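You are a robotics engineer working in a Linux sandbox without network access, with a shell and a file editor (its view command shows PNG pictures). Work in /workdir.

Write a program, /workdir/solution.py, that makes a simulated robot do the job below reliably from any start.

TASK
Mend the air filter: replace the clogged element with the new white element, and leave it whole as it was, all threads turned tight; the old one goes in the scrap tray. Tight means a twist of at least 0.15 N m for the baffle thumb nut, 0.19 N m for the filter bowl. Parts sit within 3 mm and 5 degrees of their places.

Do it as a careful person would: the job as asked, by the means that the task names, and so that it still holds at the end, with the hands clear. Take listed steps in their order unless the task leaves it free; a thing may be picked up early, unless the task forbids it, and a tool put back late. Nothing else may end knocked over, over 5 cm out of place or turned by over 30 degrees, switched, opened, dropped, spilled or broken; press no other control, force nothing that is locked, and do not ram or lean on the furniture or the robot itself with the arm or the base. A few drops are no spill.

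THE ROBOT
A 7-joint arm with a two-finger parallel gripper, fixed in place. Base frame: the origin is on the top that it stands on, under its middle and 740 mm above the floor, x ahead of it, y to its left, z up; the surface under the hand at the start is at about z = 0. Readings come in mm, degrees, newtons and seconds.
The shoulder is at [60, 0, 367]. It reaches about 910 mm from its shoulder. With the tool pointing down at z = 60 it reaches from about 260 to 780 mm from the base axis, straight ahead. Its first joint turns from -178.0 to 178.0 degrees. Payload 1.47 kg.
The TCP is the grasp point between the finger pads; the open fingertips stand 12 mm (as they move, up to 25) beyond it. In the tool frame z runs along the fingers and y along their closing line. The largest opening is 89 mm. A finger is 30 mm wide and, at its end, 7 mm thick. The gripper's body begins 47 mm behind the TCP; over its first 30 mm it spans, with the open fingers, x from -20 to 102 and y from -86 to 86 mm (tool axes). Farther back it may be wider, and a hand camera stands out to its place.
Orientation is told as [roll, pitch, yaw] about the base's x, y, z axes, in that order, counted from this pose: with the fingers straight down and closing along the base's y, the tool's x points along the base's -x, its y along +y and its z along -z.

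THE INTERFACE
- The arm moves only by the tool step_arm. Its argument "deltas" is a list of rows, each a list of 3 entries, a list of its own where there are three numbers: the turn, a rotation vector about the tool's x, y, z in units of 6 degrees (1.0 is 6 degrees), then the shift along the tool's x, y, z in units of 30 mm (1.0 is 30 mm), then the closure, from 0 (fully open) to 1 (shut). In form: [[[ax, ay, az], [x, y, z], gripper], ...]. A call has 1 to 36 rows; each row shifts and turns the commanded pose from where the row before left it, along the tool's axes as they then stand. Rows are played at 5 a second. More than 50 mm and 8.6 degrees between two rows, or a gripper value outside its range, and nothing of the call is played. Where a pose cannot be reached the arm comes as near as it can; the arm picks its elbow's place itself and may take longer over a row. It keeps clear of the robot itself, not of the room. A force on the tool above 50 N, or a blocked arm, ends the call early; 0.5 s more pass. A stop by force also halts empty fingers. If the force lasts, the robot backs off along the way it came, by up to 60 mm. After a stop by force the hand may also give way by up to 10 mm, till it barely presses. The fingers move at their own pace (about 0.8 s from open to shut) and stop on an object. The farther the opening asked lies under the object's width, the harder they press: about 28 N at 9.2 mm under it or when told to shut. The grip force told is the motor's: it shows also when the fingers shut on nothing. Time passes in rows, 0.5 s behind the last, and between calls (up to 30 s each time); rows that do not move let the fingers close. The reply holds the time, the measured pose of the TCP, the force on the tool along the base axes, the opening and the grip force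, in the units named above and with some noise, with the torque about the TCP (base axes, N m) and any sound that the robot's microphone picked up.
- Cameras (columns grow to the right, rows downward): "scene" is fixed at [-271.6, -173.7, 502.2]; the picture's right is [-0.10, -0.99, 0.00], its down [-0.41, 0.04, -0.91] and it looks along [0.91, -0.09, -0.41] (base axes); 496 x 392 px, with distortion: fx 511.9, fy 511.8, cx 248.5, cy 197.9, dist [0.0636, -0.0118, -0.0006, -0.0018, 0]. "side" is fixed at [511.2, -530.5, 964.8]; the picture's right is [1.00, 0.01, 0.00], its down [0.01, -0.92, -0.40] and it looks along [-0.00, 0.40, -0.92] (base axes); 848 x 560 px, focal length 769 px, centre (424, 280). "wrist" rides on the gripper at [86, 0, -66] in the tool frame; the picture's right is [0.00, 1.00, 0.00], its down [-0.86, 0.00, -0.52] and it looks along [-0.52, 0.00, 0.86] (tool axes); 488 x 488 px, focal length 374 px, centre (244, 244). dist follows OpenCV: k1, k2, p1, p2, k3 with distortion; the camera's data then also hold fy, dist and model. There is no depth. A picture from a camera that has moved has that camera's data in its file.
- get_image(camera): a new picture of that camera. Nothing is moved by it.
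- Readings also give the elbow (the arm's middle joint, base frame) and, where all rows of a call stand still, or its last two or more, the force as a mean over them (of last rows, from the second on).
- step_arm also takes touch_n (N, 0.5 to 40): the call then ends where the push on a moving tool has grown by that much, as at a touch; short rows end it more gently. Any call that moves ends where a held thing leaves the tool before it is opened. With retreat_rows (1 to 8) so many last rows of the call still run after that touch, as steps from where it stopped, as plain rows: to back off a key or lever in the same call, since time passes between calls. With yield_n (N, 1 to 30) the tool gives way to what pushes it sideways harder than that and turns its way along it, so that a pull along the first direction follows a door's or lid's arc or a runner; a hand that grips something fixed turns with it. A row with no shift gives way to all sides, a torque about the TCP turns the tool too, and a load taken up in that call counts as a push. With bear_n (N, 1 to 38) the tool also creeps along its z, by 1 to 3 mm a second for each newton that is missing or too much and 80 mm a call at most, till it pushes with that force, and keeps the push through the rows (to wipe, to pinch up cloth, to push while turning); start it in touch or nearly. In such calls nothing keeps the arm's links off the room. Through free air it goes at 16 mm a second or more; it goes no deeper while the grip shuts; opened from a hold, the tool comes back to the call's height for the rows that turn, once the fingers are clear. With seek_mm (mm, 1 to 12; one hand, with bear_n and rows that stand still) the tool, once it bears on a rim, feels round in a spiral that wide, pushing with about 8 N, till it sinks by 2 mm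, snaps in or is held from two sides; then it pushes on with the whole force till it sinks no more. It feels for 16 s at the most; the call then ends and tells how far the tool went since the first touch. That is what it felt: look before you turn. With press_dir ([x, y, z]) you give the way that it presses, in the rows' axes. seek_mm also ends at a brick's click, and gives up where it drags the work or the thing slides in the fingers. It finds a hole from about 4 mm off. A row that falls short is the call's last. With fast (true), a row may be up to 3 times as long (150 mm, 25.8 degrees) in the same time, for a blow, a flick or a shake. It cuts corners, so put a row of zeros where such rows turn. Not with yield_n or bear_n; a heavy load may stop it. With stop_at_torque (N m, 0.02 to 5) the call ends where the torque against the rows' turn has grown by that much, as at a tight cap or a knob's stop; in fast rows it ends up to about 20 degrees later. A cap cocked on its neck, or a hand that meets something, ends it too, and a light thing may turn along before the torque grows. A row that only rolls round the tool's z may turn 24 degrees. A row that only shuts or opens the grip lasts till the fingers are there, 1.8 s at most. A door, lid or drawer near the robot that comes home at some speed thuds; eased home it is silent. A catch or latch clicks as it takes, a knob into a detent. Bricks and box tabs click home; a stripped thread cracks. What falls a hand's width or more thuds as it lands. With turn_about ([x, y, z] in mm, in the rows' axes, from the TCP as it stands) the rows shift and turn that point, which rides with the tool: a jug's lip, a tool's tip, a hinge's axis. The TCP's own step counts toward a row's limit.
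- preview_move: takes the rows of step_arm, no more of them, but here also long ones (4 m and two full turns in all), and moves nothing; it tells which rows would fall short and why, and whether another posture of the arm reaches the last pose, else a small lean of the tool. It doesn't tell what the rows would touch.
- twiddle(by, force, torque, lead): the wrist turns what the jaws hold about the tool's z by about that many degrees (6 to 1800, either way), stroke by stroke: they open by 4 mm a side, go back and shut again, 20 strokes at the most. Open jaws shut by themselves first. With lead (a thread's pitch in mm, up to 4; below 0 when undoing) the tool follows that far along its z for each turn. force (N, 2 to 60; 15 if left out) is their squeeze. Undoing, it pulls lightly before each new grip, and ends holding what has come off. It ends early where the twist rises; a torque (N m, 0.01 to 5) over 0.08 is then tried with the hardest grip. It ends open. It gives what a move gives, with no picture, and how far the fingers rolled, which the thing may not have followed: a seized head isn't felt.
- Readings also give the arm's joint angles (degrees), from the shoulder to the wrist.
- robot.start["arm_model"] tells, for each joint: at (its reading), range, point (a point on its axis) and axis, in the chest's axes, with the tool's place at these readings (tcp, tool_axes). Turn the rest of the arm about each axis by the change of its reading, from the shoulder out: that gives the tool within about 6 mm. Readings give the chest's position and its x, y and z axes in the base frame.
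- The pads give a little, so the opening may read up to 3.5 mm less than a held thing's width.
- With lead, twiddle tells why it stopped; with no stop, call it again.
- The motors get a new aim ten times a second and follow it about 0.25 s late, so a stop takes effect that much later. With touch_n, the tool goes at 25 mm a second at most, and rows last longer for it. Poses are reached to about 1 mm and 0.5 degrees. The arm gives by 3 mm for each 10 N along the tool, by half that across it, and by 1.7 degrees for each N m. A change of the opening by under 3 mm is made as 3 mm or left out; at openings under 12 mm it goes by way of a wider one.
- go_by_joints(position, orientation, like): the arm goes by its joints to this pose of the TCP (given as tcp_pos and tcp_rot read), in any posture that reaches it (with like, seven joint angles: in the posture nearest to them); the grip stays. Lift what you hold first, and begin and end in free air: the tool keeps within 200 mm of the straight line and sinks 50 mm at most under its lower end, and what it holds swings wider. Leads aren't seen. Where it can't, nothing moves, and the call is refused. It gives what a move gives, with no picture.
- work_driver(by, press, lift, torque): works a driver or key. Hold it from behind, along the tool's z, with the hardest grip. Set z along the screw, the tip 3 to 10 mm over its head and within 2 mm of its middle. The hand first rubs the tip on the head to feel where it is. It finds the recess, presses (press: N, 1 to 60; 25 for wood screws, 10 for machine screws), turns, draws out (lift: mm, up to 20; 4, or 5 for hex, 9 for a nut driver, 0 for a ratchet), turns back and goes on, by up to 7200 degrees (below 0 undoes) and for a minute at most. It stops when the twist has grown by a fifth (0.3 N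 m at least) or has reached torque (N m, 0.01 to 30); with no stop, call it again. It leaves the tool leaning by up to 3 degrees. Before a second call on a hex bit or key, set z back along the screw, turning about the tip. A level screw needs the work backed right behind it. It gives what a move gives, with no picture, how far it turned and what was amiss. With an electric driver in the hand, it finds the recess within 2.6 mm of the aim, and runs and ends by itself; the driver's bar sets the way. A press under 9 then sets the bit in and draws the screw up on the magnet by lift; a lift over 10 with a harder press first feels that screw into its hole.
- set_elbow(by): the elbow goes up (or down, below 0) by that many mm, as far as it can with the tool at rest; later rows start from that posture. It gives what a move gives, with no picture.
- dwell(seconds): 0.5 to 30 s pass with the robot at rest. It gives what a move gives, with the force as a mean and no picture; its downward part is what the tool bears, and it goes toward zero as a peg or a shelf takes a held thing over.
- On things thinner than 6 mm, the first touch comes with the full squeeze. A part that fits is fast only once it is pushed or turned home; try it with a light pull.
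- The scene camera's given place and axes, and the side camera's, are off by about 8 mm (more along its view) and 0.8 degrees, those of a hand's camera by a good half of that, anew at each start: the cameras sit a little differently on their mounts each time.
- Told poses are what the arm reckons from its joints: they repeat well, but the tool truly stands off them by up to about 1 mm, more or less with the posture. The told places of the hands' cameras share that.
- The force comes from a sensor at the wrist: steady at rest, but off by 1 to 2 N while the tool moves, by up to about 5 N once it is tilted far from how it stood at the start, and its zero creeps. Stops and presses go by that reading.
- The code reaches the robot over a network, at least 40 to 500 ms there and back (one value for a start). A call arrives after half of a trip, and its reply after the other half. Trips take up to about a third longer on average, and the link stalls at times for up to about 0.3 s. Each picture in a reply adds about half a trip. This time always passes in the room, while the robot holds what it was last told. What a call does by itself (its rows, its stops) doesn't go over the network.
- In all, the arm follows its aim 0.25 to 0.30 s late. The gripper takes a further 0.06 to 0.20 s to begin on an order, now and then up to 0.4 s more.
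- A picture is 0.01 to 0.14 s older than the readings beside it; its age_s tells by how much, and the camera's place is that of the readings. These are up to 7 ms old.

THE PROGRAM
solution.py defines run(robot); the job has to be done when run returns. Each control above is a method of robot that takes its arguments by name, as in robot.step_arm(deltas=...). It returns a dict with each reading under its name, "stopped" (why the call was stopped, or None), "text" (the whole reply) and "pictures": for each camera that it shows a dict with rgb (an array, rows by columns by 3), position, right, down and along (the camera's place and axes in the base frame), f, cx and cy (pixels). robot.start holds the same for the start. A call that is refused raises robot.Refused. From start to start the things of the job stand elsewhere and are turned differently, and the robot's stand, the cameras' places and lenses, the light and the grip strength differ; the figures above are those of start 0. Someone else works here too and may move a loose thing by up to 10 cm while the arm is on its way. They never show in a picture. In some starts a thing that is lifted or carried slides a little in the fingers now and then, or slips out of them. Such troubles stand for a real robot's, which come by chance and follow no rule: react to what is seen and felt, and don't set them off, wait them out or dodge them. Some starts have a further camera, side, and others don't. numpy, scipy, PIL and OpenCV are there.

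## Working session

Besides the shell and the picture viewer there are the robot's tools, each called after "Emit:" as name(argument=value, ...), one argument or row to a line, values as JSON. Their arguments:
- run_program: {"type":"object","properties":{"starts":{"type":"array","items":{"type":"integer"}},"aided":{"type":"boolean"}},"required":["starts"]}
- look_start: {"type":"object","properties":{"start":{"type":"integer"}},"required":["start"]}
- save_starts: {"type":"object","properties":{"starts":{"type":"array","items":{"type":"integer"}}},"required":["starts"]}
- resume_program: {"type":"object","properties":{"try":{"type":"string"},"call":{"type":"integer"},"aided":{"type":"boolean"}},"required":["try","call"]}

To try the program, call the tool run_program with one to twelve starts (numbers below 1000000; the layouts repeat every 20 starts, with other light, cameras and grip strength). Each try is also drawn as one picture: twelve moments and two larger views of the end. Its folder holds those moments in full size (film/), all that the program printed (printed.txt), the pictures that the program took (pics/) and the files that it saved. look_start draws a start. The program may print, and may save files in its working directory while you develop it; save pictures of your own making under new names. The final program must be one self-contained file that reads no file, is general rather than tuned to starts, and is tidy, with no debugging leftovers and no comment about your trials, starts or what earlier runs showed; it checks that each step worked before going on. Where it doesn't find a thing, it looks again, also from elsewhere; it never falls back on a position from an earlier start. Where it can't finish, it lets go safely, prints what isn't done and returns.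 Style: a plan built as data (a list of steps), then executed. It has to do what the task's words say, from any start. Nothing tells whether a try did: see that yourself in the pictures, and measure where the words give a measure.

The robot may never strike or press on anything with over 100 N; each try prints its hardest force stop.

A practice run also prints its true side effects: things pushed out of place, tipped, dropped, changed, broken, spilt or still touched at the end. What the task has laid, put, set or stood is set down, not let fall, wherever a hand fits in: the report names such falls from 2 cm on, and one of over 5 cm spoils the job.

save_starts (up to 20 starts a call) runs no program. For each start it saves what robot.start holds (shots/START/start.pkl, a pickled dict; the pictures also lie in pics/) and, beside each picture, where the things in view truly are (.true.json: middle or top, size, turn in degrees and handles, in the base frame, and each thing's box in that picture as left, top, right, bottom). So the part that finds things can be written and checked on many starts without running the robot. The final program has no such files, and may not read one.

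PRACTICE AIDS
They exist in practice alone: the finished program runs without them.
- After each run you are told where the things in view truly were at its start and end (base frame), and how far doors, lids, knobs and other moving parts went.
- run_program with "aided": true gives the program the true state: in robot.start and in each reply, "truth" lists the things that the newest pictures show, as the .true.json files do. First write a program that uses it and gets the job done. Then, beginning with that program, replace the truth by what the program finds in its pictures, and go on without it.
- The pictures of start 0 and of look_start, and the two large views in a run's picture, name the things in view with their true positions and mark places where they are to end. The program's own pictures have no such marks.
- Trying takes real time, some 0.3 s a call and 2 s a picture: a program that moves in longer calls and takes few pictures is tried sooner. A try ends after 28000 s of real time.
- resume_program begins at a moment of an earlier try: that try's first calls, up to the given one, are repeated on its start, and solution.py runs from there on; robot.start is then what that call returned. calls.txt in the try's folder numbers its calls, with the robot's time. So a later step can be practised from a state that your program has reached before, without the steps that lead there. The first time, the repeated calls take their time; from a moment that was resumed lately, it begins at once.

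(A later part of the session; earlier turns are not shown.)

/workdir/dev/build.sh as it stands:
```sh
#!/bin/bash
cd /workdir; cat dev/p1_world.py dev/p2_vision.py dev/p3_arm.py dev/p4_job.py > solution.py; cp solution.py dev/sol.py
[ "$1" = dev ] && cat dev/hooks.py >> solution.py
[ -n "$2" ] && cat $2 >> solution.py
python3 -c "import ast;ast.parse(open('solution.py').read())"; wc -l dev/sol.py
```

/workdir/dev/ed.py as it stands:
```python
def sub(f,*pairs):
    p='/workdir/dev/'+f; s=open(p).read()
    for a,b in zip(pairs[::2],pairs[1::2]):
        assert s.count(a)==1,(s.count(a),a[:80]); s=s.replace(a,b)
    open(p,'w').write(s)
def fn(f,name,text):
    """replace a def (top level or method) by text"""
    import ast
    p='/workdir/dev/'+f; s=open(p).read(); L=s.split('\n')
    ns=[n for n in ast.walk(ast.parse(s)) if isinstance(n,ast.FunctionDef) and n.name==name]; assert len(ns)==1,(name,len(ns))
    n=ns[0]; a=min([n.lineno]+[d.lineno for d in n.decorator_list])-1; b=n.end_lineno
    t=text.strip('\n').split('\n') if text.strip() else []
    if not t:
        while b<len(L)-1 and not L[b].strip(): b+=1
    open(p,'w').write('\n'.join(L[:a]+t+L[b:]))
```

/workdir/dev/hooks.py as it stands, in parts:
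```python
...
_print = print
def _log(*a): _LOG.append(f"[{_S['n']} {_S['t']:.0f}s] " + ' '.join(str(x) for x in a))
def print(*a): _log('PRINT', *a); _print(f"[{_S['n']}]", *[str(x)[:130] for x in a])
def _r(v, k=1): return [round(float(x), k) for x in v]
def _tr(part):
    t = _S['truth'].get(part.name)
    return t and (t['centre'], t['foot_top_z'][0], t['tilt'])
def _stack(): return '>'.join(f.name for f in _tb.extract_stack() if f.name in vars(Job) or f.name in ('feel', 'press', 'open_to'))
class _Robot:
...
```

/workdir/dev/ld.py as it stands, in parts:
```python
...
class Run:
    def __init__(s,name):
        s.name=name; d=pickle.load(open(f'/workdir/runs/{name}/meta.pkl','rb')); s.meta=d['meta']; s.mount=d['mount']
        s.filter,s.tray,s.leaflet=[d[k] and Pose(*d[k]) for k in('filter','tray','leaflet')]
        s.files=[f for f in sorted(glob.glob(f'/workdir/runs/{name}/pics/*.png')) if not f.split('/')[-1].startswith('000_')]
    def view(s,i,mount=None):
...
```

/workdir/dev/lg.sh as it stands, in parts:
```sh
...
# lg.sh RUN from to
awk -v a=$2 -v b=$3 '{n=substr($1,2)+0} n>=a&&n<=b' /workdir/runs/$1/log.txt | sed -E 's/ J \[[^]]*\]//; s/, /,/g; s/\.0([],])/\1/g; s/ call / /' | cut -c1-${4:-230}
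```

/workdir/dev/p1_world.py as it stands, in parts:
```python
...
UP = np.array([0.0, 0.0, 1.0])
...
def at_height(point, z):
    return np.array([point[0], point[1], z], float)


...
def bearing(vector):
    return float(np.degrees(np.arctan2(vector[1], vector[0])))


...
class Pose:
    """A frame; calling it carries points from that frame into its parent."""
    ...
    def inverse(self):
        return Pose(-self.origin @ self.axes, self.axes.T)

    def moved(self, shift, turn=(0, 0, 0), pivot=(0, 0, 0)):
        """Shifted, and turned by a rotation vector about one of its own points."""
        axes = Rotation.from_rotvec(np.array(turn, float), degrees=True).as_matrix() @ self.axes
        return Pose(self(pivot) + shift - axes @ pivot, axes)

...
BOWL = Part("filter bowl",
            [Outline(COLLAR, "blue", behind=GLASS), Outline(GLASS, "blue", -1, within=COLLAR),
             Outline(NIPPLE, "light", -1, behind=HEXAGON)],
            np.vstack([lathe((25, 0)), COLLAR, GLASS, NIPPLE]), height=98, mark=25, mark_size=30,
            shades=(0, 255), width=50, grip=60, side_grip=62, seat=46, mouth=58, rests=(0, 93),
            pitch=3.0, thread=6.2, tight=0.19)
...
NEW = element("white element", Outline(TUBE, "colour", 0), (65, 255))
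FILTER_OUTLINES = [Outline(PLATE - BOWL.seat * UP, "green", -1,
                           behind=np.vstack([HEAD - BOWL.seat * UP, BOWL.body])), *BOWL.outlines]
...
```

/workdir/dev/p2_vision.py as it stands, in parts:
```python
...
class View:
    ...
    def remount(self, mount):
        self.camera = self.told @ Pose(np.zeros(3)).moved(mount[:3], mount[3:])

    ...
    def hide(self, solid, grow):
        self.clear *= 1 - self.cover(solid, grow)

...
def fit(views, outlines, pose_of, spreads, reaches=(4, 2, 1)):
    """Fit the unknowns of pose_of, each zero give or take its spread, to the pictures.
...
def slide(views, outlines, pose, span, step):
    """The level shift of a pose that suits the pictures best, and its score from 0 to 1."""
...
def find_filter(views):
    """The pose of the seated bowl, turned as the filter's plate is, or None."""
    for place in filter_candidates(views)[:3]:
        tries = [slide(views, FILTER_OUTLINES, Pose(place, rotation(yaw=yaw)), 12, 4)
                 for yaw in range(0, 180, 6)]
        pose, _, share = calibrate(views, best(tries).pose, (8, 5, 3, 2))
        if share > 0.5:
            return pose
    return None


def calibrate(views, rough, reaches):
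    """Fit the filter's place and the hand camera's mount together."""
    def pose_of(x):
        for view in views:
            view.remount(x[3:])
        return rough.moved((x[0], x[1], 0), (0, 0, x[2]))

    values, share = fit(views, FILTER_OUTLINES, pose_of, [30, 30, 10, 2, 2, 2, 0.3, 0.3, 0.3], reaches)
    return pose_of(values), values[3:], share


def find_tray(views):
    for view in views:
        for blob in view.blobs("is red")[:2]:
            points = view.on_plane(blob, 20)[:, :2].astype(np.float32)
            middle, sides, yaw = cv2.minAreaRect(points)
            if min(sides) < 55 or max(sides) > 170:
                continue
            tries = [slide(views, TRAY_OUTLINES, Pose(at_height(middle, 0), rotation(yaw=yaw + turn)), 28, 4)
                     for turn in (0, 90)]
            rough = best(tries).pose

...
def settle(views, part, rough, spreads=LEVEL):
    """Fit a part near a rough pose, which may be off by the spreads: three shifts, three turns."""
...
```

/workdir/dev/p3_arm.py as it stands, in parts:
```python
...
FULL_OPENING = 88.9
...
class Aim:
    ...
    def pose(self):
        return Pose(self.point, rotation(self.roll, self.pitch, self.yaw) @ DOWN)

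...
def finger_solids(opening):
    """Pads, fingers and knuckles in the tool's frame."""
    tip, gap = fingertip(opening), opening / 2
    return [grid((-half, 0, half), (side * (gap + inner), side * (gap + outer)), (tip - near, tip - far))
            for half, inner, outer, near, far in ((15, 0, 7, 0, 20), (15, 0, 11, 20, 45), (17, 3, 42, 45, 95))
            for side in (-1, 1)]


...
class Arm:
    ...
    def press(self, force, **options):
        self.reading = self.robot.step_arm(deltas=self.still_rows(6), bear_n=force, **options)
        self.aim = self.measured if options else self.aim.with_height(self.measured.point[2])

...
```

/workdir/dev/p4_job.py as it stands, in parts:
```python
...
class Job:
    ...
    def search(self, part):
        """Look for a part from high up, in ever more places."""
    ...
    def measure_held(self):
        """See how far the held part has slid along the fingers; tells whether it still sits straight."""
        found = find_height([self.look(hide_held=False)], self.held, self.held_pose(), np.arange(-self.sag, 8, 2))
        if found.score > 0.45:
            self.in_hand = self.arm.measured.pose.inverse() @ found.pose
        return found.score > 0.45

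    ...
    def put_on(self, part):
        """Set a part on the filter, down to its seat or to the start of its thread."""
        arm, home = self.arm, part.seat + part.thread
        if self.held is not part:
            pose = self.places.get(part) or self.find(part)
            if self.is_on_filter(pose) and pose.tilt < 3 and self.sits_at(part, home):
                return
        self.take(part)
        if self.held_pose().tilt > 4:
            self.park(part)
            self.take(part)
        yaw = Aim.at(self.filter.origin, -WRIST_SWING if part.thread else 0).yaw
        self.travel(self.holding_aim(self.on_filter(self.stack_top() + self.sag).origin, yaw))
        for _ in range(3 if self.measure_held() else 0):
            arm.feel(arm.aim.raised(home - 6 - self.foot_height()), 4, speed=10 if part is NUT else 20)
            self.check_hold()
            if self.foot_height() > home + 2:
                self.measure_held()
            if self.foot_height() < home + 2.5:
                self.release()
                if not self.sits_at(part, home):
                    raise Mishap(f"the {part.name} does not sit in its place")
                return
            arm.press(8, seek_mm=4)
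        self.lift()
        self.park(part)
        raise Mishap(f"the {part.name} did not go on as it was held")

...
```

```bash
cd /workdir/runs; for r in 01[012]_*; do grep -E 'SEE calib' $r/log.txt | tail -1 | sed "s/^.*calib/$r/"; done; grep -h -E 'SEE' 012_start17/log.txt | head -22 | cut -c1-170; grep -A3 'PIC 16 ' 012_start15/log.txt| cut -c1-170; grep -c '>press' 01[12]_*/log.txt | grep -v ':0'; grep -l 'leaflet None' 01*/log.txt
```

```text
010_start0 ([495.3, -226.5, 46.0], 0.0, 135) [-1.76, 0.12, 0.31, 0.17, -0.18, 0.01] 0.95 true ([495.0, -226.0, 95.0], 46.0, 0)
010_start1 ([423.8, -155.1, 46.0], 0.0, 135) [-1.85, -0.32, -10.11, -0.14, -0.05, -0.04] 0.96 true ([424.0, -156.0, 95.0], 46.0, 0)
010_start2 ([290.2, -510.3, 46.0], 0.0, 91) [-0.45, 2.34, 5.08, -0.2, 0.3, -0.16] 0.93 true ([290.0, -510.0, 95.0], 46.0, 0)
011_start10 ([289.9, -410.2, 46.0], 0.0, 90) [3.39, -1.35, 0.08, -0.13, 0.43, -0.18] 0.92 true ([290.0, -410.0, 95.0], 46.0, 0)
011_start3 ([459.8, 238.9, 46.0], 0.0, 0) [-2.0, -0.77, -2.73, -0.19, 0.02, 0.08] 0.95 true ([460.0, 240.0, 95.0], 46.0, 0)
011_start4 ([564.9, -155.9, 46.0], 0.0, 136) [-3.2, -0.24, -6.15, 0.57, 0.27, -0.74] 0.95 true ([566.0, -156.0, 95.0], 46.0, 0)
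011_start5 ([494.3, -85.3, 46.0], 0.0, 137) [-6.73, -2.33, 5.07, 0.02, 0.69, -1.81] 0.91 true ([495.0, -85.0, 95.0], 46.0, 0)
011_start6 ([559.2, 240.4, 46.0], 0.0, -2) [-0.3, 6.4, -2.5, 0.01, -0.95, 1.21] 0.92 true ([560.0, 240.0, 95.0], 46.0, 0)
011_start7 ([388.8, -119.6, 46.0], 0.0, 137) [0.72, 3.76, -0.32, 0.11, 0.69, -1.6] 0.95 true ([389.0, -120.0, 95.0], 46.0, 0)
011_start8 ([510.0, 290.0, 46.0], 0.0, 0) [-0.55, 4.11, 5.56, -0.47, 0.07, -0.12] 0.93 true ([510.0, 290.0, 95.0], 46.0, 0)
011_start9 ([459.6, -119.8, 46.0], 0.0, 135) [-2.26, 1.79, -0.24, 0.29, 0.33, -0.08] 0.93 true ([460.0, -120.0, 95.0], 46.0, 0)
012_start11 ([510.9, 289.6, 46.0], 0.0, -1) [0.56, 0.55, -2.95, -0.02, -0.0, 0.23] 0.93 true ([510.0, 290.0, 95.0], 46.0, 0)
012_start12 ([566.4, -155.1, 46.0], 0.0, 135) [0.22, -2.16, -4.38, 0.06, 0.21, 0.04] 0.96 true ([566.0, -156.0, 95.0], 46.0, 0)
012_start13 ([425.0, -155.3, 46.0], 0.0, 136) [-2.71, 0.6, -1.18, -0.08, 0.45, -1.1] 0.93 true ([424.0, -156.0, 95.0], 46.0, 0)
012_start14 ([565.7, -155.8, 46.0], 0.0, 135) [-2.58, 3.66, -4.57, 0.14, 0.18, 0.26] 0.92 true ([566.0, -156.0, 95.0], 46.0, 0)
012_start15 ([495.4, -156.1, 46.0], 0.0, 135) [-0.0, 1.93, -7.88, -0.08, -0.64, 0.03] 0.93 true ([495.0, -156.0, 95.0], 46.0, 0)
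012_start16 ([494.6, -155.3, 46.0], 0.0, 135) [0.69, -3.26, -4.23, 0.38, 0.03, 0.39] 0.95 true ([495.0, -156.0, 95.0], 46.0, 0)
012_start17 ([510.6, 289.9, 46.0], 0.0, 6) [-10.54, -0.53, -1.72, 0.43, 2.84, -5.05] 0.91 true ([510.0, 290.0, 95.0], 46.0, 0)
012_start18 ([423.9, -155.7, 46.0], 0.0, 135) [2.33, 1.19, -1.88, -0.3, 0.18, -0.17] 0.97 true ([424.0, -156.0, 95.0], 46.0, 0)
012_start19 ([461.0, -120.2, 46.0], 0.0, 135) [2.86, -2.58, 0.43, 0.15, 0.07, -0.04] 0.88 true ([460.0, -120.0, 95.0], 46.0, 0)
012_start20 ([494.4, -226.5, 46.0], 0.0, 136) [-4.21, -4.46, 1.36, -0.02, -0.11, -0.26] 0.95 true ([495.0, -226.0, 95.0], 46.0, 0)
012_start21 ([424.5, -155.8, 46.0], 0.0, 135) [-0.81, 7.07, -4.38, -0.34, 0.23, 0.28] 0.95 true ([424.0, -156.0, 95.0], 46.0, 0)
012_start22 ([290.7, -509.5, 46.0], 0.0, 91) [0.57, 1.83, 4.68, -0.1, 0.88, -1.1] 0.92 true ([290.0, -510.0, 95.0], 46.0, 0)
[8 12s] SEE calib ([510.2, 290.6, 46.0], 0.0, 0) [-2.6, -3.64, -1.45, 0.11, -0.02, -0.03] 0.97 true ([510.0, 290.0, 95.0], 46.0, 0)
[15 19s] SEE calib ([510.6, 289.9, 46.0], 0.0, 6) [-10.54, -0.53, -1.72, 0.43, 2.84, -5.05] 0.91 true ([510.0, 290.0, 95.0], 46.0, 0)
[15 19s] SEE leaflet ([495.4, 476.8, 0.0], 0.0, 12)
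[15 19s] SEE tray ([311.2, 310.2, 0.0], 0.0, 6) true [315.0, 330.0, 15.0]
[15 19s] SEE spot white element ([602.4, 350.5, -0.0], 0.0, 0) true ([607.0, 341.0, 18.0], 0.0, 0)
[40 77s] SEE held filter bowl True [0.5, 0.0, 59.0] [-0.003, -0.003, -1.0] ([440.9, 388.5, 25.8], 0.3, -137) true ([440.0, 389.0, 75.0], 26.0, 0)
[46 84s] SEE spot filter bowl ([441.3, 389.3, -0.0], 0.0, 0) true ([441.0, 389.0, 49.0], 0.0, 0)
[100 193s] SEE held baffle thumb nut True [0.6, 0.0, 31.6] [-0.0, -0.002, -1.0] ([650.1, 243.9, 25.6], 0.2, 109) true ([650.0, 245.0, 35.0], 26.0, 0)
[108 201s] SEE spot baffle thumb nut ([650.9, 244.2, 0.0], 0.0, 0) true ([651.0, 245.0, 10.0], 0.0, 0)
[111 205s] SEE spot clogged element ([511.2, 291.0, 55.3], 0.0, 0) true ([510.0, 290.0, 72.0], 54.0, 0)
[118 217s] SEE tray ([313.6, 329.0, 0.0], 0.0, 6) true [315.0, 330.0, 15.0]
[120 219s] SEE held clogged element True [-0.9, 0.0, 39.5] [0.019, 0.002, -1.0] ([313.7, 329.3, 27.0], 1.1, 40) true ([313.0, 330.0, 45.0], 27.0, 0)
[127 226s] SEE spot clogged element ([314.0, 329.1, 2.4], 0.0, 0) true ([314.0, 330.0, 22.0], 4.0, 0)
[130 232s] SEE spot white element ([609.0, 341.2, -0.1], 0.0, 0) true ([607.0, 341.0, 18.0], 0.0, 0)
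[141 243s] SEE held white element True [-1.1, 0.0, 37.9] [0.005, 0.003, -1.0] ([511.1, 290.1, 123.1], 0.1, 0) true ([510.0, 290.0, 141.0], 123.0, 0)
[151 274s] SEE spot baffle thumb nut ([651.0, 244.2, 0.0], 0.0, 0) true ([651.0, 245.0, 10.0], 0.0, 0)
[162 287s] SEE held baffle thumb nut True [0.4, 0.0, 31.4] [-0.002, 0.0, -1.0] ([510.3, 290.5, 122.7], 0.2, 130) true ([510.0, 291.0, 133.0], 123.0, 0)
[224 394s] SEE spot filter bowl ([441.1, 388.8, -0.1], 0.0, 0) true ([441.0, 389.0, 49.0], 0.0, 0)
[236 412s] SEE held filter bowl True [0.2, 0.0, 60.7] [-0.002, -0.003, -1.0] ([510.1, 289.8, 128.7], 0.5, 177) true ([510.0, 290.0, 178.0], 129.0, 1)
[130 241s] PIC 16 put_on>take>find>look
[130 241s] settle white element ([549.8, -90.9, -0.3], 0.0, 0) 0.88 true ([549.0, -90.0, 18.0], 0.0, 0)
[130 241s] SEE spot white element ([549.8, -90.9, -0.3], 0.0, 0) true ([549.0, -90.0, 18.0], 0.0, 0)
[131 242s] call put_on>take>straddle>open_to [550.1, -90.0, 109.6] [0.0, -0.1, 79.6] F [0.5, -0.3, -0.3] Tz 0.01 w 49.6 0.0 J [-22.0, 27.0, 11.0, 122.0, -9.0, 32.0, 96.0]
011_start6/log.txt:1
011_start8/log.txt:1
012_start11/log.txt:1
012_start13/log.txt:2
012_start14/log.txt:1
012_start17/log.txt:2
012_start19/log.txt:1
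012_start20/log.txt:1
```

```bash
cd /workdir/runs; for r in 011_start6 011_start8 012_start11 012_start13 012_start14 012_start17 012_start19 012_start20; do echo $r; grep -B1 '>press' $r/log.txt | grep -v '^--' | sed -E 's/ J \[[^]]*\]//; s/, /,/g; s/\.0([],])/\1/g; s/ call / /; s/stopped in row.*(measured one|tool got)/STOP/; s/the tool went since the first touch//; s/put_on>//' | cut -c1-200; done
```

```text
011_start6
[150 275s] feel [559.5,240.4,95.5] [0.3,-0.5,-154.1] F [0.3,-0.5,0.1] Tz 0.01 w 28.9 28.0 STOP ([560,240,78],60,0)
[151 293s] press [557.8,239.8,89.3] [0.7,1.1,-152.7] F [5.3,3.4,4.8] Tz 0.0 w 28.9 27.9 : [-1.9,-1,0.2] ([559,239,72],54,1)
011_start8
[215 413s] feel [509.8,290.3,134.2] [0,-0.1,-27.2] F [0.7,-1.3,0.1] Tz 0.0 w 23.9 28.0 STOP ([509,290,112],102,0)
[216 416s] press [510.1,289.7,127.9] [0,-0.2,-27.2] F [1.1,-0.8,0.2] Tz 0.01 w 23.9 27.3 : [0.5,-0.9,-6.1] STOP ([510,290,105],96,0)
012_start11
[164 271s] feel [510,290.2,133.6] [0,0.1,-27.2] F [0.5,-0.5,0.6] Tz 0.01 w 24.1 27.7 STOP ([510,291,112],102,0)
[165 274s] press [510.7,289.3,127] [-0.2,0,-27.2] F [0.7,-0.3,0.8] Tz 0.02 w 24.1 28.0 : [0,-0.7,-5.9] STOP ([510,290,105],96,0)
012_start13
[158 350s] feel [424.8,-154.9,132.9] [0.2,0.2,-82.9] F [-0.7,-0.7,-0.3] Tz -0.01 w 24.1 27.7 STOP ([425,-155,112],102,0)
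[159 368s] press [423.9,-154.9,126] [0.6,-0.8,-82.7] F [14.4,-9.6,-0.3] Tz 0.01 w 24.1 28.2 : [-0.4,0.4,-1] ([424,-156,105],96,0)
[237 534s] feel [425,-155.7,116.9] [-0.2,0,-82.9] F [-1,0.3,-0.4] Tz 0.0 w 49.5 27.0 STOP ([425,-156,106],56,0)
[238 543s] press [424.5,-155.7,112.4] [-0.1,0.7,-83.1] F [0.2,-0.7,0.4] Tz 0.01 w 49.2 26.9 : [-0.7,0.1,-4.4] STOP ([424,-156,101],52,0)
012_start14
[147 262s] feel [565.7,-155.7,97.8] [0,0.7,163] F [0.4,-0.2,-0.4] Tz -0.01 w 29.1 28.0 STOP ([566,-156,78],60,0)
[148 280s] press [564.6,-154.8,91.3] [-0.4,1.6,162.7] F [0.9,-3.9,7.4] Tz -0.01 w 29.1 27.5 : [-1.5,0.8,-0.1] ([565,-155,72],54,0)
012_start17
[143 248s] feel [511.9,290.7,97.7] [0.2,0.2,-147.5] F [-0.4,-0.1,-0.3] Tz 0.01 w 29.9 27.8 STOP ([510,290,78],60,0)
[144 265s] press [510.4,290.6,92] [-0.1,1.6,-148.3] F [2.6,-14.9,10.3] Tz 0.02 w 29.9 27.3 : [-1.3,-0.3,-0.1] ([510,291,72],54,0)
[238 417s] feel [510.4,289.8,117.1] [0.2,-0.2,-27.4] F [-0.6,-1,-0.3] Tz 0.01 w 49.9 28.1 STOP ([510,290,106],56,1)
[239 425s] press [510.3,289.6,112.7] [-0.1,-0.1,-27.3] F [-0.7,-1.1,0.8] Tz 0.02 w 49.9 28.0 : [-0.4,-0.4,-4.3] STOP ([510,290,101],52,0)
012_start19
[278 472s] feel [461.8,-120.9,117.9] [0,1.1,-76.7] F [0.2,0.2,0.3] Tz 0.0 w 49.5 27.5 STOP ([461,-122,107],57,1)
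[279 475s] press [460.2,-119.4,112.7] [0.1,0.9,-77] F [1.5,0,0.8] Tz -0.02 w 49.5 27.0 : [-1.6,1.5,-5.2] STOP ([460,-120,101],52,0)
012_start20
[234 391s] feel [494.7,-226.9,115.3] [0.1,-0.1,-87.5] F [-1.2,0.5,0.3] Tz 0.0 w 49.1 25.9 STOP ([495,-227,106],56,0)
[235 398s] press [494.7,-226.4,111.1] [0.4,0.1,-87.8] F [0.3,0,0.6] Tz 0.02 w 49.1 25.6 : [-0.2,-0.1,-0.2] STOP ([495,-226,101],52,0)
```

```bash
cd /workdir/dev && python3 - <<'E'
from ed import *
fn('p2_vision.py','calibrate','''
def calibrate(views, rough, reaches):
    """Fit the filter's place and the hand camera's mount together.

    Seen from over the filter, a turn of the camera about the vertical can't be told
    from one of the filter, so only its two level turns are fitted.
    """
    right = np.array([1.0, 0.0, 0.0])
    across = np.cross(right, UP @ views[0].told.axes)

    def mount_of(x):
        return np.r_[x[3:6], x[6] * right + x[7] * across]

    def pose_of(x):
        for view in views:
            view.remount(mount_of(x))
        return rough.moved((x[0], x[1], 0), (0, 0, x[2]))

    values, share = fit(views, FILTER_OUTLINES, pose_of, [30, 30, 10, 2, 2, 2, 0.2, 0.2], reaches)
    return pose_of(values), mount_of(values), share
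''')
sub('p4_job.py','''        for _ in range(3 if self.measure_held() else 0):
''','''        for feeling in ({}, {"seek_mm": 4}, {"seek_mm": 6}, None) if self.measure_held() else ():
''','''            arm.press(8, seek_mm=4)
''','''            if feeling is not None:
                arm.press(8, **feeling)
''')
E
./build.sh dev; cat > v2.py <<'E'
from ld import *
import re
from multiprocessing import Pool
def one(n):
    r=Run(n); vs=[r.view(i,np.zeros(6)) for i in range(6)]
    for v in vs:
        for so in finger_solids(88.9): v.hide(v.tool(so),15)
    F,m,sh=calibrate(vs,find_filter(vs[:3]),(8,4,2,1,1))
    P=[eval(re.search(r'(\[[^]]*\])',l[l.index('call'):]).group(1)) for l in open(f'/workdir/runs/{n}/log.txt') if re.search(r'call (unscrew|screw_tight)>wind_back>grip',l)]
    T=vs[2].m['truth']; t=T.get(NEW.name); e=t and (settle(vs[:3],NEW,slide(vs[:3],NEW.outlines,Pose(at_height(t['centre'],0)),9,3).pose).pose.origin-t['centre'])[:2].round(1)
    return n,(F.origin-T[BOWL.name]['centre'])[:2].round(1),round(bearing(F.axes[:,0]),1),m.round(1),round(sh,2),e
for x in Pool(2).map(one,[f.split('/')[-2] for f in sorted(glob.glob('/workdir/runs/01[12]_*/meta.pkl'))]): print(*x)
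E
OMP_NUM_THREADS=1 python3 v2.py
```

```text
1277 dev/sol.py
011_start10 [-0.1 -0.2] 90.0 [ 4.  -1.4  0.1 -0.1  0.2  0.1] 0.94 [0.  0.1]
011_start3 [-0.2 -1.1] -0.3 [-2.1 -0.8 -2.7 -0.2  0.   0. ] 0.95 [-0.4 -2.2]
011_start4 [-1.1  0.1] 134.9 [-2.  -0.3 -6.2  0.6 -0.1 -0.1] 0.95 [-1.6 -0.2]
011_start5 [-0.8 -0.4] 135.0 [-3.8 -2.5  5.   0.  -0.3 -0.2] 0.93 [-1.4 -0.9]
011_start6 [-0.8  0.4] -0.2 [-2.5  6.5 -2.5  0.  -0.2 -0.1] 0.93 [-1.4 -0.1]
011_start7 [-0.3  0.5] 134.9 [ 3.2  3.8 -0.3  0.1 -0.2 -0.1] 0.96 [-0.5  0.3]
011_start8 [0. 0.] 0.1 [-0.3  4.1  5.6 -0.5 -0.  -0. ] 0.93 [-0.   0.9]
011_start9 [-0.4  0.2] 135.1 [-1.9  1.8 -0.3  0.3  0.2  0.1] 0.95 [0.3 0.9]
012_start11 [ 0.9 -0.4] -0.4 [ 0.3  0.5 -2.9 -0.   0.1  0.1] 0.94 [ 1.1 -0.7]
012_start12 [0.4 0.9] 134.6 [ 0.3 -2.2 -4.4  0.1  0.2  0.1] 0.97 [-0.  -0.3]
012_start13 [1.1 0.8] 134.7 [-1.   0.6 -1.2 -0.1 -0.2 -0.1] 0.93 [2. 1.]
012_start14 [-0.3  0.2] 135.2 [-2.8  3.7 -4.5  0.1  0.2  0.1] 0.94 [ 0.1 -0.2]
012_start15 [ 0.4 -0.1] 135.0 [-0.5  1.9 -7.9 -0.1 -0.5 -0.3] 0.94 [ 1.1 -0.6]
012_start16 [-0.4  0.7] 135.2 [ 0.2 -3.3 -4.2  0.4  0.2  0.1] 0.96 [-0.3  0.7]
012_start17 [0.4 0. ] -0.1 [-1.6 -1.  -2.2  0.4 -0.1 -0.1] 0.88 [0.7 0.5]
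012_start18 [-0.1  0.3] 134.7 [ 2.7  1.2 -1.9 -0.3  0.1  0. ] 0.97 [-0.6 -0.8]
012_start19 [ 1.  -0.2] 135.2 [ 3.  -2.6  0.4  0.1  0.   0. ] 0.89 [2.2 1. ]
012_start20 [-0.6 -0.5] 135.6 [-4.  -4.5  1.4 -0.  -0.2 -0.1] 0.96 [-0.9  1.5]
012_start21 [0.5 0.2] 134.7 [-1.   7.1 -4.4 -0.3  0.3  0.2] 0.97 [ 0.3 -0.3]
012_start22 [0.7 0.5] 89.2 [ 2.6  1.9  4.7 -0.1  0.2  0.1] 0.93 [-1.6  0.9]
```

```bash
cd /workdir/dev && cat > drops.py <<'E'

# ---- dev: injected drops
_DROP = dict(p=0.45, done=set(), rng=None)
_plain = _Robot.__getattr__
def _dropping(s, name):
    call = _plain(s, name)
    if name != 'step_arm': return call
    def step(**kw):
        j = _S['job']; st = _stack()
        if _DROP['rng'] is None: _DROP['rng'] = np.random.default_rng(int(np.asarray(s.start['pictures']['wrist']['rgb']).sum()))
        rng = _DROP['rng']
        if j and j.held and st.endswith(('travel', 'lift>feel')) and 'stand_up' not in st and len(kw['deltas']) > 7:
            key = (j.held.name, st.startswith('put_on'))
            if key not in _DROP['done'] and rng.random() < (0.2 if 'lift' in st else 0.8):
                _DROP['done'].add(key)
                k = int(rng.integers(2, len(kw['deltas'])))
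                c = 1 - (j.arm.width + 8) / FULL_OPENING
                rows = [[a, b, g if i < k else c] for i, (a, b, g) in enumerate(kw['deltas'][:k + 3])]
                call(deltas=rows); s.r.dwell(seconds=1.0)
                o = dict(call(deltas=[[[0, 0, 0], [0, 0, 0], 1]])); s.r.dwell(seconds=2.0); _S['n'] += 2
                for cam in s.start['pictures']:
                    if cam != 'wrist':
                        _S['truth'].update({t['name']: t for t in s.r.get_image(camera=cam).get('truth') or [] if 'centre' in t}); _S['n'] += 1
                t = _tr(j.held); _log('DROP', j.held.name, st, 'from', _r(j.filter.inverse()(o['tcp_pos']), 0), 'to', t and (_r(j.filter.inverse()(t[0]), 0), t[1:]))
                o['stopped'] = 'DROP ' + j.held.name; return o
        return call(**kw)
    return step
_Robot.__getattr__ = _dropping
def print(*a): _log('PRINT', *a); ('one' in a[0][:8]) and _print(a[0][:60])
E
sed -i "s#pics/\*.png#pics/*_wrist.png#" ld.py; sed -i "s#sorted(glob.glob(f'/workdir/runs/{name}/pics/\*_wrist.png'))#sorted(glob.glob(f'/workdir/runs/{name}/pics/*_wrist.png'),key=lambda f:int(f.split('/')[-1].split('_')[0]))#" ld.py; cd ..; dev/build.sh dev dev/drops.py
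```

```text
1277 dev/sol.py
```

Emit:
run_program(
  starts=[23,24,25,26,27,28,29,30],
  aided=true,
)

```text
start 23: the program ran to its end; ended at 810 s after 531 calls; force stops 0; side effects: none; picture: runs/013_start23/film.png
truly, at the start (base frame, mm): white element middle [709.0, 266.0, 18.0], turned 40.0 degrees; baffle thumb nut middle [460.0, 240.0, 99.0], turned 0.0 degrees; filter bowl middle [460.0, 240.0, 95.0], turned 0.0 degrees; clogged element middle [460.0, 240.0, 72.0], turned 0.0 degrees; scrap tray top [265.0, 280.0, 4.0], turned 180.0 degrees
truly, at the end (base frame, mm): white element middle [709.0, 266.0, 18.0], turned 40.0 degrees; baffle thumb nut middle [460.0, 240.0, 99.0], turned 0.0 degrees; filter bowl middle [643.0, 202.0, 27.0], turned -117.0 degrees; clogged element middle [460.0, 240.0, 72.0], turned 0.0 degrees; scrap tray top [265.0, 280.0, 4.0], turned 180.0 degrees; leaflet middle [471.0, 491.0, 133.0], turned -2.0 degrees
Not done: set the filter bowl aside; unscrew the thumb nut;

start 24: the program ran to its end; ended at 283 s after 155 calls; force stops 0; side effects: none; picture: runs/013_start24/film.png
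truly, at the start (base frame, mm): white element middle [570.0, -261.0, 18.0], turned 114.0 degrees; baffle thumb nut middle [566.0, -156.0, 99.0], turned -45.0 degrees; filter bowl middle [566.0, -156.0, 95.0], turned -45.0 degrees; clogged element middle [566.0, -156.0, 72.0], turned -45.0 degrees; scrap tray top [456.0, 11.0, 4.0], turned 135.0 degrees; fuse cover middle [357.0, 124.0, 16.0], turned 39.0 degrees; grey terminal block middle [324.0, 203.0, 17.0], turned -45.0 degrees; green terminal block middle [291.0, 171.0, 17.0], turned -45.0 degrees; red fuse middle [351.0, 231.0, 16.0], turned 45.0 degrees; orange terminal block middle [259.0, 138.0, 17.0], turned -45.0 degrees; parts holder middle [315.0, 194.0, 7.0], turned -45.0 degrees; beige fuse middle [377.0, 257.0, 16.0], turned 45.0 degrees; scrap tray middle [456.0, 11.0, 15.0], turned -45.0 degrees; leaflet middle [333.0, 503.0, 133.0], turned -45.0 degrees
truly, at the end (base frame, mm): white element middle [570.0, -261.0, 18.0], turned 114.0 degrees; baffle thumb nut middle [566.0, -156.0, 99.0], turned -45.0 degrees; filter bowl middle [700.0, -161.0, 26.0], turned 31.0 degrees; clogged element middle [566.0, -156.0, 72.0], turned -45.0 degrees; scrap tray top [456.0, 11.0, 4.0], turned 135.0 degrees; leaflet middle [755.0, 18.0, 133.0], turned -30.0 degrees; scrap tray middle [456.0, 11.0, 15.0], turned -45.0 degrees
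Not done: set the filter bowl aside; unscrew the thumb nut;

start 25: the program ran to its end; ended at 375 s after 265 calls; force stops 0; side effects: none; picture: runs/013_start25/film.png
truly, at the start (base frame, mm): white element middle [553.0, -149.0, 18.0], turned -113.0 degrees; baffle thumb nut middle [495.0, -85.0, 99.0], turned -45.0 degrees; filter bowl middle [495.0, -85.0, 95.0], turned -45.0 degrees; clogged element middle [495.0, -85.0, 72.0], turned -45.0 degrees; scrap tray top [385.0, 81.0, 4.0], turned 135.0 degrees; leaflet middle [596.0, 177.0, 133.0], turned -47.0 degrees; beige fuse middle [306.0, 327.0, 16.0], turned 45.0 degrees; fuse cover middle [286.0, 194.0, 16.0], turned 39.0 degrees; red fuse middle [281.0, 302.0, 16.0], turned 45.0 degrees; grey terminal block middle [253.0, 274.0, 17.0], turned -45.0 degrees; scrap tray middle [385.0, 81.0, 15.0], turned -45.0 degrees; parts holder middle [244.0, 265.0, 7.0], turned -45.0 degrees; green terminal block middle [220.0, 242.0, 17.0], turned -45.0 degrees; orange terminal block middle [188.0, 209.0, 17.0], turned -45.0 degrees; leaflet middle [262.0, 573.0, 133.0], turned -45.0 degrees
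truly, at the end (base frame, mm): white element middle [548.0, -162.0, 18.0], turned -133.0 degrees; baffle thumb nut middle [495.0, -85.0, 99.0], turned -45.0 degrees; filter bowl middle [893.0, 24.0, 27.0], turned 1.0 degrees; clogged element middle [495.0, -85.0, 72.0], turned -45.0 degrees; scrap tray top [385.0, 81.0, 4.0], turned 135.0 degrees; leaflet middle [607.0, 185.0, 133.0], turned -43.0 degrees; scrap tray middle [385.0, 81.0, 15.0], turned -45.0 degrees
Not done: set the filter bowl aside; unscrew the thumb nut;

start 26: the program ran to its end; ended at 266 s after 160 calls; force stops 2, the hardest at 50 N; side effects: none; picture: runs/013_start26/film.png
truly, at the start (base frame, mm): white element middle [688.0, 242.0, 18.0], turned -172.0 degrees; baffle thumb nut middle [560.0, 240.0, 99.0], turned 0.0 degrees; filter bowl middle [560.0, 240.0, 95.0], turned 0.0 degrees; clogged element middle [560.0, 240.0, 72.0], turned 0.0 degrees; scrap tray top [365.0, 280.0, 4.0], turned 180.0 degrees
truly, at the end (base frame, mm): white element middle [688.0, 242.0, 18.0], turned -172.0 degrees; baffle thumb nut middle [535.0, 177.0, 15.0], turned -65.0 degrees; filter bowl middle [500.0, 346.0, 49.0], turned -37.0 degrees; clogged element middle [560.0, 240.0, 72.0], turned 0.0 degrees; scrap tray top [365.0, 280.0, 4.0], turned 180.0 degrees; scrap tray middle [365.0, 280.0, 15.0], turned 0.0 degrees; leaflet middle [464.0, 519.0, 133.0], turned -7.0 degrees
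Not done: set the thumb nut aside; put the clogged element i

start 27: the program ran to its end; ended at 368 s after 226 calls; force stops 0; side effects: w element old was dropped, not set down; picture: runs/013_start27/film.png
truly, at the start (base frame, mm): white element middle [560.0, -148.0, 18.0], turned -81.0 degrees; baffle thumb nut middle [389.0, -120.0, 99.0], turned -45.0 degrees; filter bowl middle [389.0, -120.0, 95.0], turned -45.0 degrees; clogged element middle [389.0, -120.0, 72.0], turned -45.0 degrees; scrap tray top [279.0, 46.0, 4.0], turned 135.0 degrees; leaflet middle [572.0, 92.0, 133.0], turned -45.0 degrees; scrap tray middle [279.0, 46.0, 15.0], turned -45.0 degrees
truly, at the end (base frame, mm): white element middle [560.0, -148.0, 18.0], turned -81.0 degrees; baffle thumb nut middle [454.0, -15.0, 10.0], turned 132.0 degrees; filter bowl middle [475.0, -268.0, 49.0], turned 62.0 degrees; clogged element middle [76.0, -78.0, 15.0], turned 166.0 degrees; scrap tray top [277.0, 47.0, 4.0], turned 133.0 degrees; leaflet middle [156.0, 538.0, 133.0], turned -45.0 degrees
Not done: put the clogged element in the scrap tray; put the

start 28: the program ran to its end; ended at 557 s after 263 calls; force stops 0; side effects: none; picture: runs/013_start28/film.png
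truly, at the start (base frame, mm): white element middle [650.0, 164.0, 18.0], turned -44.0 degrees; baffle thumb nut middle [510.0, 290.0, 99.0], turned 0.0 degrees; filter bowl middle [510.0, 290.0, 95.0], turned 0.0 degrees; clogged element middle [510.0, 290.0, 72.0], turned 0.0 degrees; scrap tray top [315.0, 330.0, 4.0], turned 180.0 degrees; grey terminal block middle [85.0, 373.0, 17.0], turned 0.0 degrees; red fuse middle [85.0, 412.0, 16.0], turned 90.0 degrees; green terminal block middle [85.0, 327.0, 17.0], turned 0.0 degrees; fuse cover middle [165.0, 340.0, 16.0], turned 84.0 degrees; beige fuse middle [85.0, 448.0, 16.0], turned 90.0 degrees; orange terminal block middle [85.0, 281.0, 17.0], turned 0.0 degrees; parts holder middle [85.0, 360.0, 7.0], turned 0.0 degrees; scrap tray middle [315.0, 330.0, 15.0], turned 0.0 degrees; leaflet middle [-120.0, 591.0, 133.0], turned 0.0 degrees
truly, at the end (base frame, mm): white element middle [650.0, 164.0, 18.0], turned -44.0 degrees; baffle thumb nut middle [510.0, 290.0, 99.0], turned 0.0 degrees; filter bowl middle [337.0, 179.0, 27.0], turned -34.0 degrees; clogged element middle [510.0, 290.0, 72.0], turned 0.0 degrees; scrap tray top [315.0, 330.0, 4.0], turned 180.0 degrees; scrap tray middle [315.0, 330.0, 15.0], turned 0.0 degrees; fuse cover middle [165.0, 340.0, 16.0], turned 84.0 degrees; orange terminal block middle [85.0, 281.0, 17.0], turned 0.0 degrees; green terminal block middle [85.0, 327.0, 17.0], turned 0.0 degrees
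Not done: set the filter bowl aside; unscrew the thumb nut;

start 29: the program ran to its end; ended at 1538 s after 837 calls; force stops 1, the hardest at 50 N; side effects: none; picture: runs/013_start29/film.png
truly, at the start (base frame, mm): white element middle [464.0, -319.0, 18.0], turned 125.0 degrees; baffle thumb nut middle [460.0, -120.0, 99.0], turned -45.0 degrees; filter bowl middle [460.0, -120.0, 95.0], turned -45.0 degrees; clogged element middle [460.0, -120.0, 72.0], turned -45.0 degrees; scrap tray top [350.0, 46.0, 4.0], turned 135.0 degrees; leaflet middle [532.0, 113.0, 133.0], turned -43.0 degrees; scrap tray middle [350.0, 46.0, 15.0], turned -45.0 degrees
truly, at the end (base frame, mm): white element middle [460.0, -120.0, 72.0], turned 150.0 degrees; baffle thumb nut middle [460.0, -120.0, 99.0], turned -43.0 degrees; filter bowl middle [460.0, -120.0, 95.0], turned -165.0 degrees; clogged element middle [347.0, 48.0, 22.0], turned -114.0 degrees; scrap tray top [347.0, 49.0, 4.0], turned 133.0 degrees; leaflet middle [532.0, 113.0, 133.0], turned -43.0 degrees; scrap tray middle [347.0, 49.0, 15.0], turned -47.0 degrees
Done: the filter has its new element and is screwed tight.

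start 30: the program ran to its end; ended at 344 s after 231 calls; force stops 0; side effects: none; picture: runs/013_start30/film.png
truly, at the start (base frame, mm): white element middle [362.0, -623.0, 18.0], turned 47.0 degrees; baffle thumb nut middle [290.0, -410.0, 99.0], turned -90.0 degrees; filter bowl middle [290.0, -410.0, 95.0], turned -90.0 degrees; clogged element middle [290.0, -410.0, 72.0], turned -90.0 degrees; scrap tray top [330.0, -215.0, 4.0], turned 90.0 degrees; leaflet middle [544.0, -352.0, 133.0], turned -82.0 degrees; scrap tray middle [330.0, -215.0, 15.0], turned -90.0 degrees; fuse cover middle [340.0, -65.0, 16.0], turned -6.0 degrees
truly, at the end (base frame, mm): white element middle [362.0, -623.0, 18.0], turned 47.0 degrees; baffle thumb nut middle [290.0, -410.0, 99.0], turned -90.0 degrees; filter bowl middle [281.0, -433.0, 123.0], turned -90.0 degrees; clogged element middle [290.0, -410.0, 72.0], turned -90.0 degrees; scrap tray top [330.0, -215.0, 4.0], turned 90.0 degrees; leaflet middle [544.0, -352.0, 133.0], turned -82.0 degrees; scrap tray middle [330.0, -215.0, 15.0], turned -90.0 degrees
Not done: set the filter bowl aside; unscrew the thumb nut;
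```

```bash
cd /workdir/runs; for r in 013_*; do echo $r; grep -E '\] DROP|PRINT' $r/log.txt | grep -v -E 'Trouble: DROP|tight at' | sed -E 's/, /,/g; s/\.0([],])/\1/g; s/PRINT //; s/ [a-z_>]*>[a-z_]* from/ from/' | cut -c1-130; done
```

```text
013_start23
[39 72s] DROP filter bowl from [59,-14,205] to ([183,-39,27],(-10,93))
[160 252s] Trouble: the filter bowl does not show clearly.
[293 441s] Trouble: the filter bowl does not show clearly.
[382 579s] Trouble: the filter bowl does not show clearly.
[526 801s] Trouble: the filter bowl does not show clearly.
[531 810s] Not done: set the filter bowl aside; unscrew the thumb nut; set the thumb nut aside; put the clogged element in the scr
013_start24
[45 89s] DROP filter bowl from [-55,-97,206] to ([-124,-58,27],(-9,93))
[83 154s] Trouble: the arm does not reach there.
[106 193s] Trouble: the arm does not reach there.
[127 231s] Trouble: the arm does not reach there.
[149 269s] Trouble: the arm does not reach there.
[155 283s] Not done: set the filter bowl aside; unscrew the thumb nut; set the thumb nut aside; put the clogged element in the scr
013_start25
[42 75s] DROP filter bowl from [-198,14,206] to ([-202,-360,27],(-5,93))
[89 137s] Trouble: the filter bowl is nowhere to be seen.
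[153 225s] Trouble: the filter bowl is nowhere to be seen.
[199 284s] Trouble: the filter bowl is nowhere to be seen.
[262 370s] Trouble: the filter bowl is nowhere to be seen.
[265 375s] Not done: set the filter bowl aside; unscrew the thumb nut; set the thumb nut aside; put the clogged element in the scr
013_start26
[108 186s] DROP baffle thumb nut from [-95,-42,153] to ([-25,-63,15],(-12,111))
[131 220s] Trouble: stopped in row 1: the force on the tool passed its limit at 50 N (the readings are from after the stop); the c
[139 232s] Trouble: stopped in row 1: the force on the tool passed its limit at 50 N (the readings are from after the stop); the c
[148 245s] Trouble: the arm does not reach there.
[156 256s] Trouble: the arm does not reach there.
[160 266s] Not done: set the thumb nut aside; put the clogged element in the scrap tray; put the white element on the stud; put th
013_start27
[106 194s] DROP baffle thumb nut from [29,-120,153] to ([33,-115,10],(0,0))
[152 253s] DROP clogged element from [65,-14,191] to ([252,190,15],(-4,90))
[203 334s] Trouble: the arm does not reach there.
[207 340s] Trouble: the arm does not reach there.
[219 359s] Trouble: the arm does not reach there.
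[223 365s] Trouble: the arm does not reach there.
[226 368s] Not done: put the clogged element in the scrap tray; put the white element on the stud; put the thumb nut on the stud; 
013_start28
[33 58s] Trouble: the filter does not show clearly.
[93 180s] DROP filter bowl from [-135,-60,180] to ([-173,-111,27],(-9,93))
[133 270s] Trouble: the filter bowl does not show clearly.
[174 362s] Trouble: the filter bowl does not show clearly.
[218 454s] Trouble: the filter bowl does not show clearly.
[258 546s] Trouble: the filter bowl does not show clearly.
[263 557s] Not done: set the filter bowl aside; unscrew the thumb nut; set the thumb nut aside; put the clogged element in the scr
013_start29
[45 92s] DROP filter bowl from [0,-0,179] to ([-1,-1,101],(52,0))
[45 92s] Trouble: the filter bowl slipped out of the fingers.
[63 135s] Trouble: stopped in row 11: the force on the tool passed its limit at 50 N (the readings are from after the stop); the c
[152 318s] DROP baffle thumb nut from [-48,-40,154] to ([-101,-90,10],(0,0))
[197 389s] DROP clogged element from [65,-13,192] to ([88,-1,18],(0,0))
[246 467s] DROP white element from [-143,138,164] to ([-160,140,18],(0,0))
[294 543s] DROP baffle thumb nut from [-88,-71,154] to ([-103,-65,10],(0,0))
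[400 738s] DROP filter bowl from [-63,-6,206] to ([-144,-8,27],(-13,93))
[490 900s] Trouble: the filter bowl is nowhere to be seen.
[580 1058s] Trouble: the filter bowl is nowhere to be seen.
[664 1204s] Trouble: the filter bowl is nowhere to be seen.
[837 1538s] Done: the filter has its new element and is screwed tight.
013_start30
[40 74s] DROP filter bowl from [-28,8,205] to ([-23,9,123],(63,36))
[89 144s] Trouble: the filter bowl is nowhere to be seen.
[133 208s] Trouble: the filter bowl is nowhere to be seen.
[179 272s] Trouble: the filter bowl is nowhere to be seen.
[228 339s] Trouble: the filter bowl is nowhere to be seen.
[231 344s] Not done: set the filter bowl aside; unscrew the thumb nut; set the thumb nut aside; put the clogged element in the scr
```

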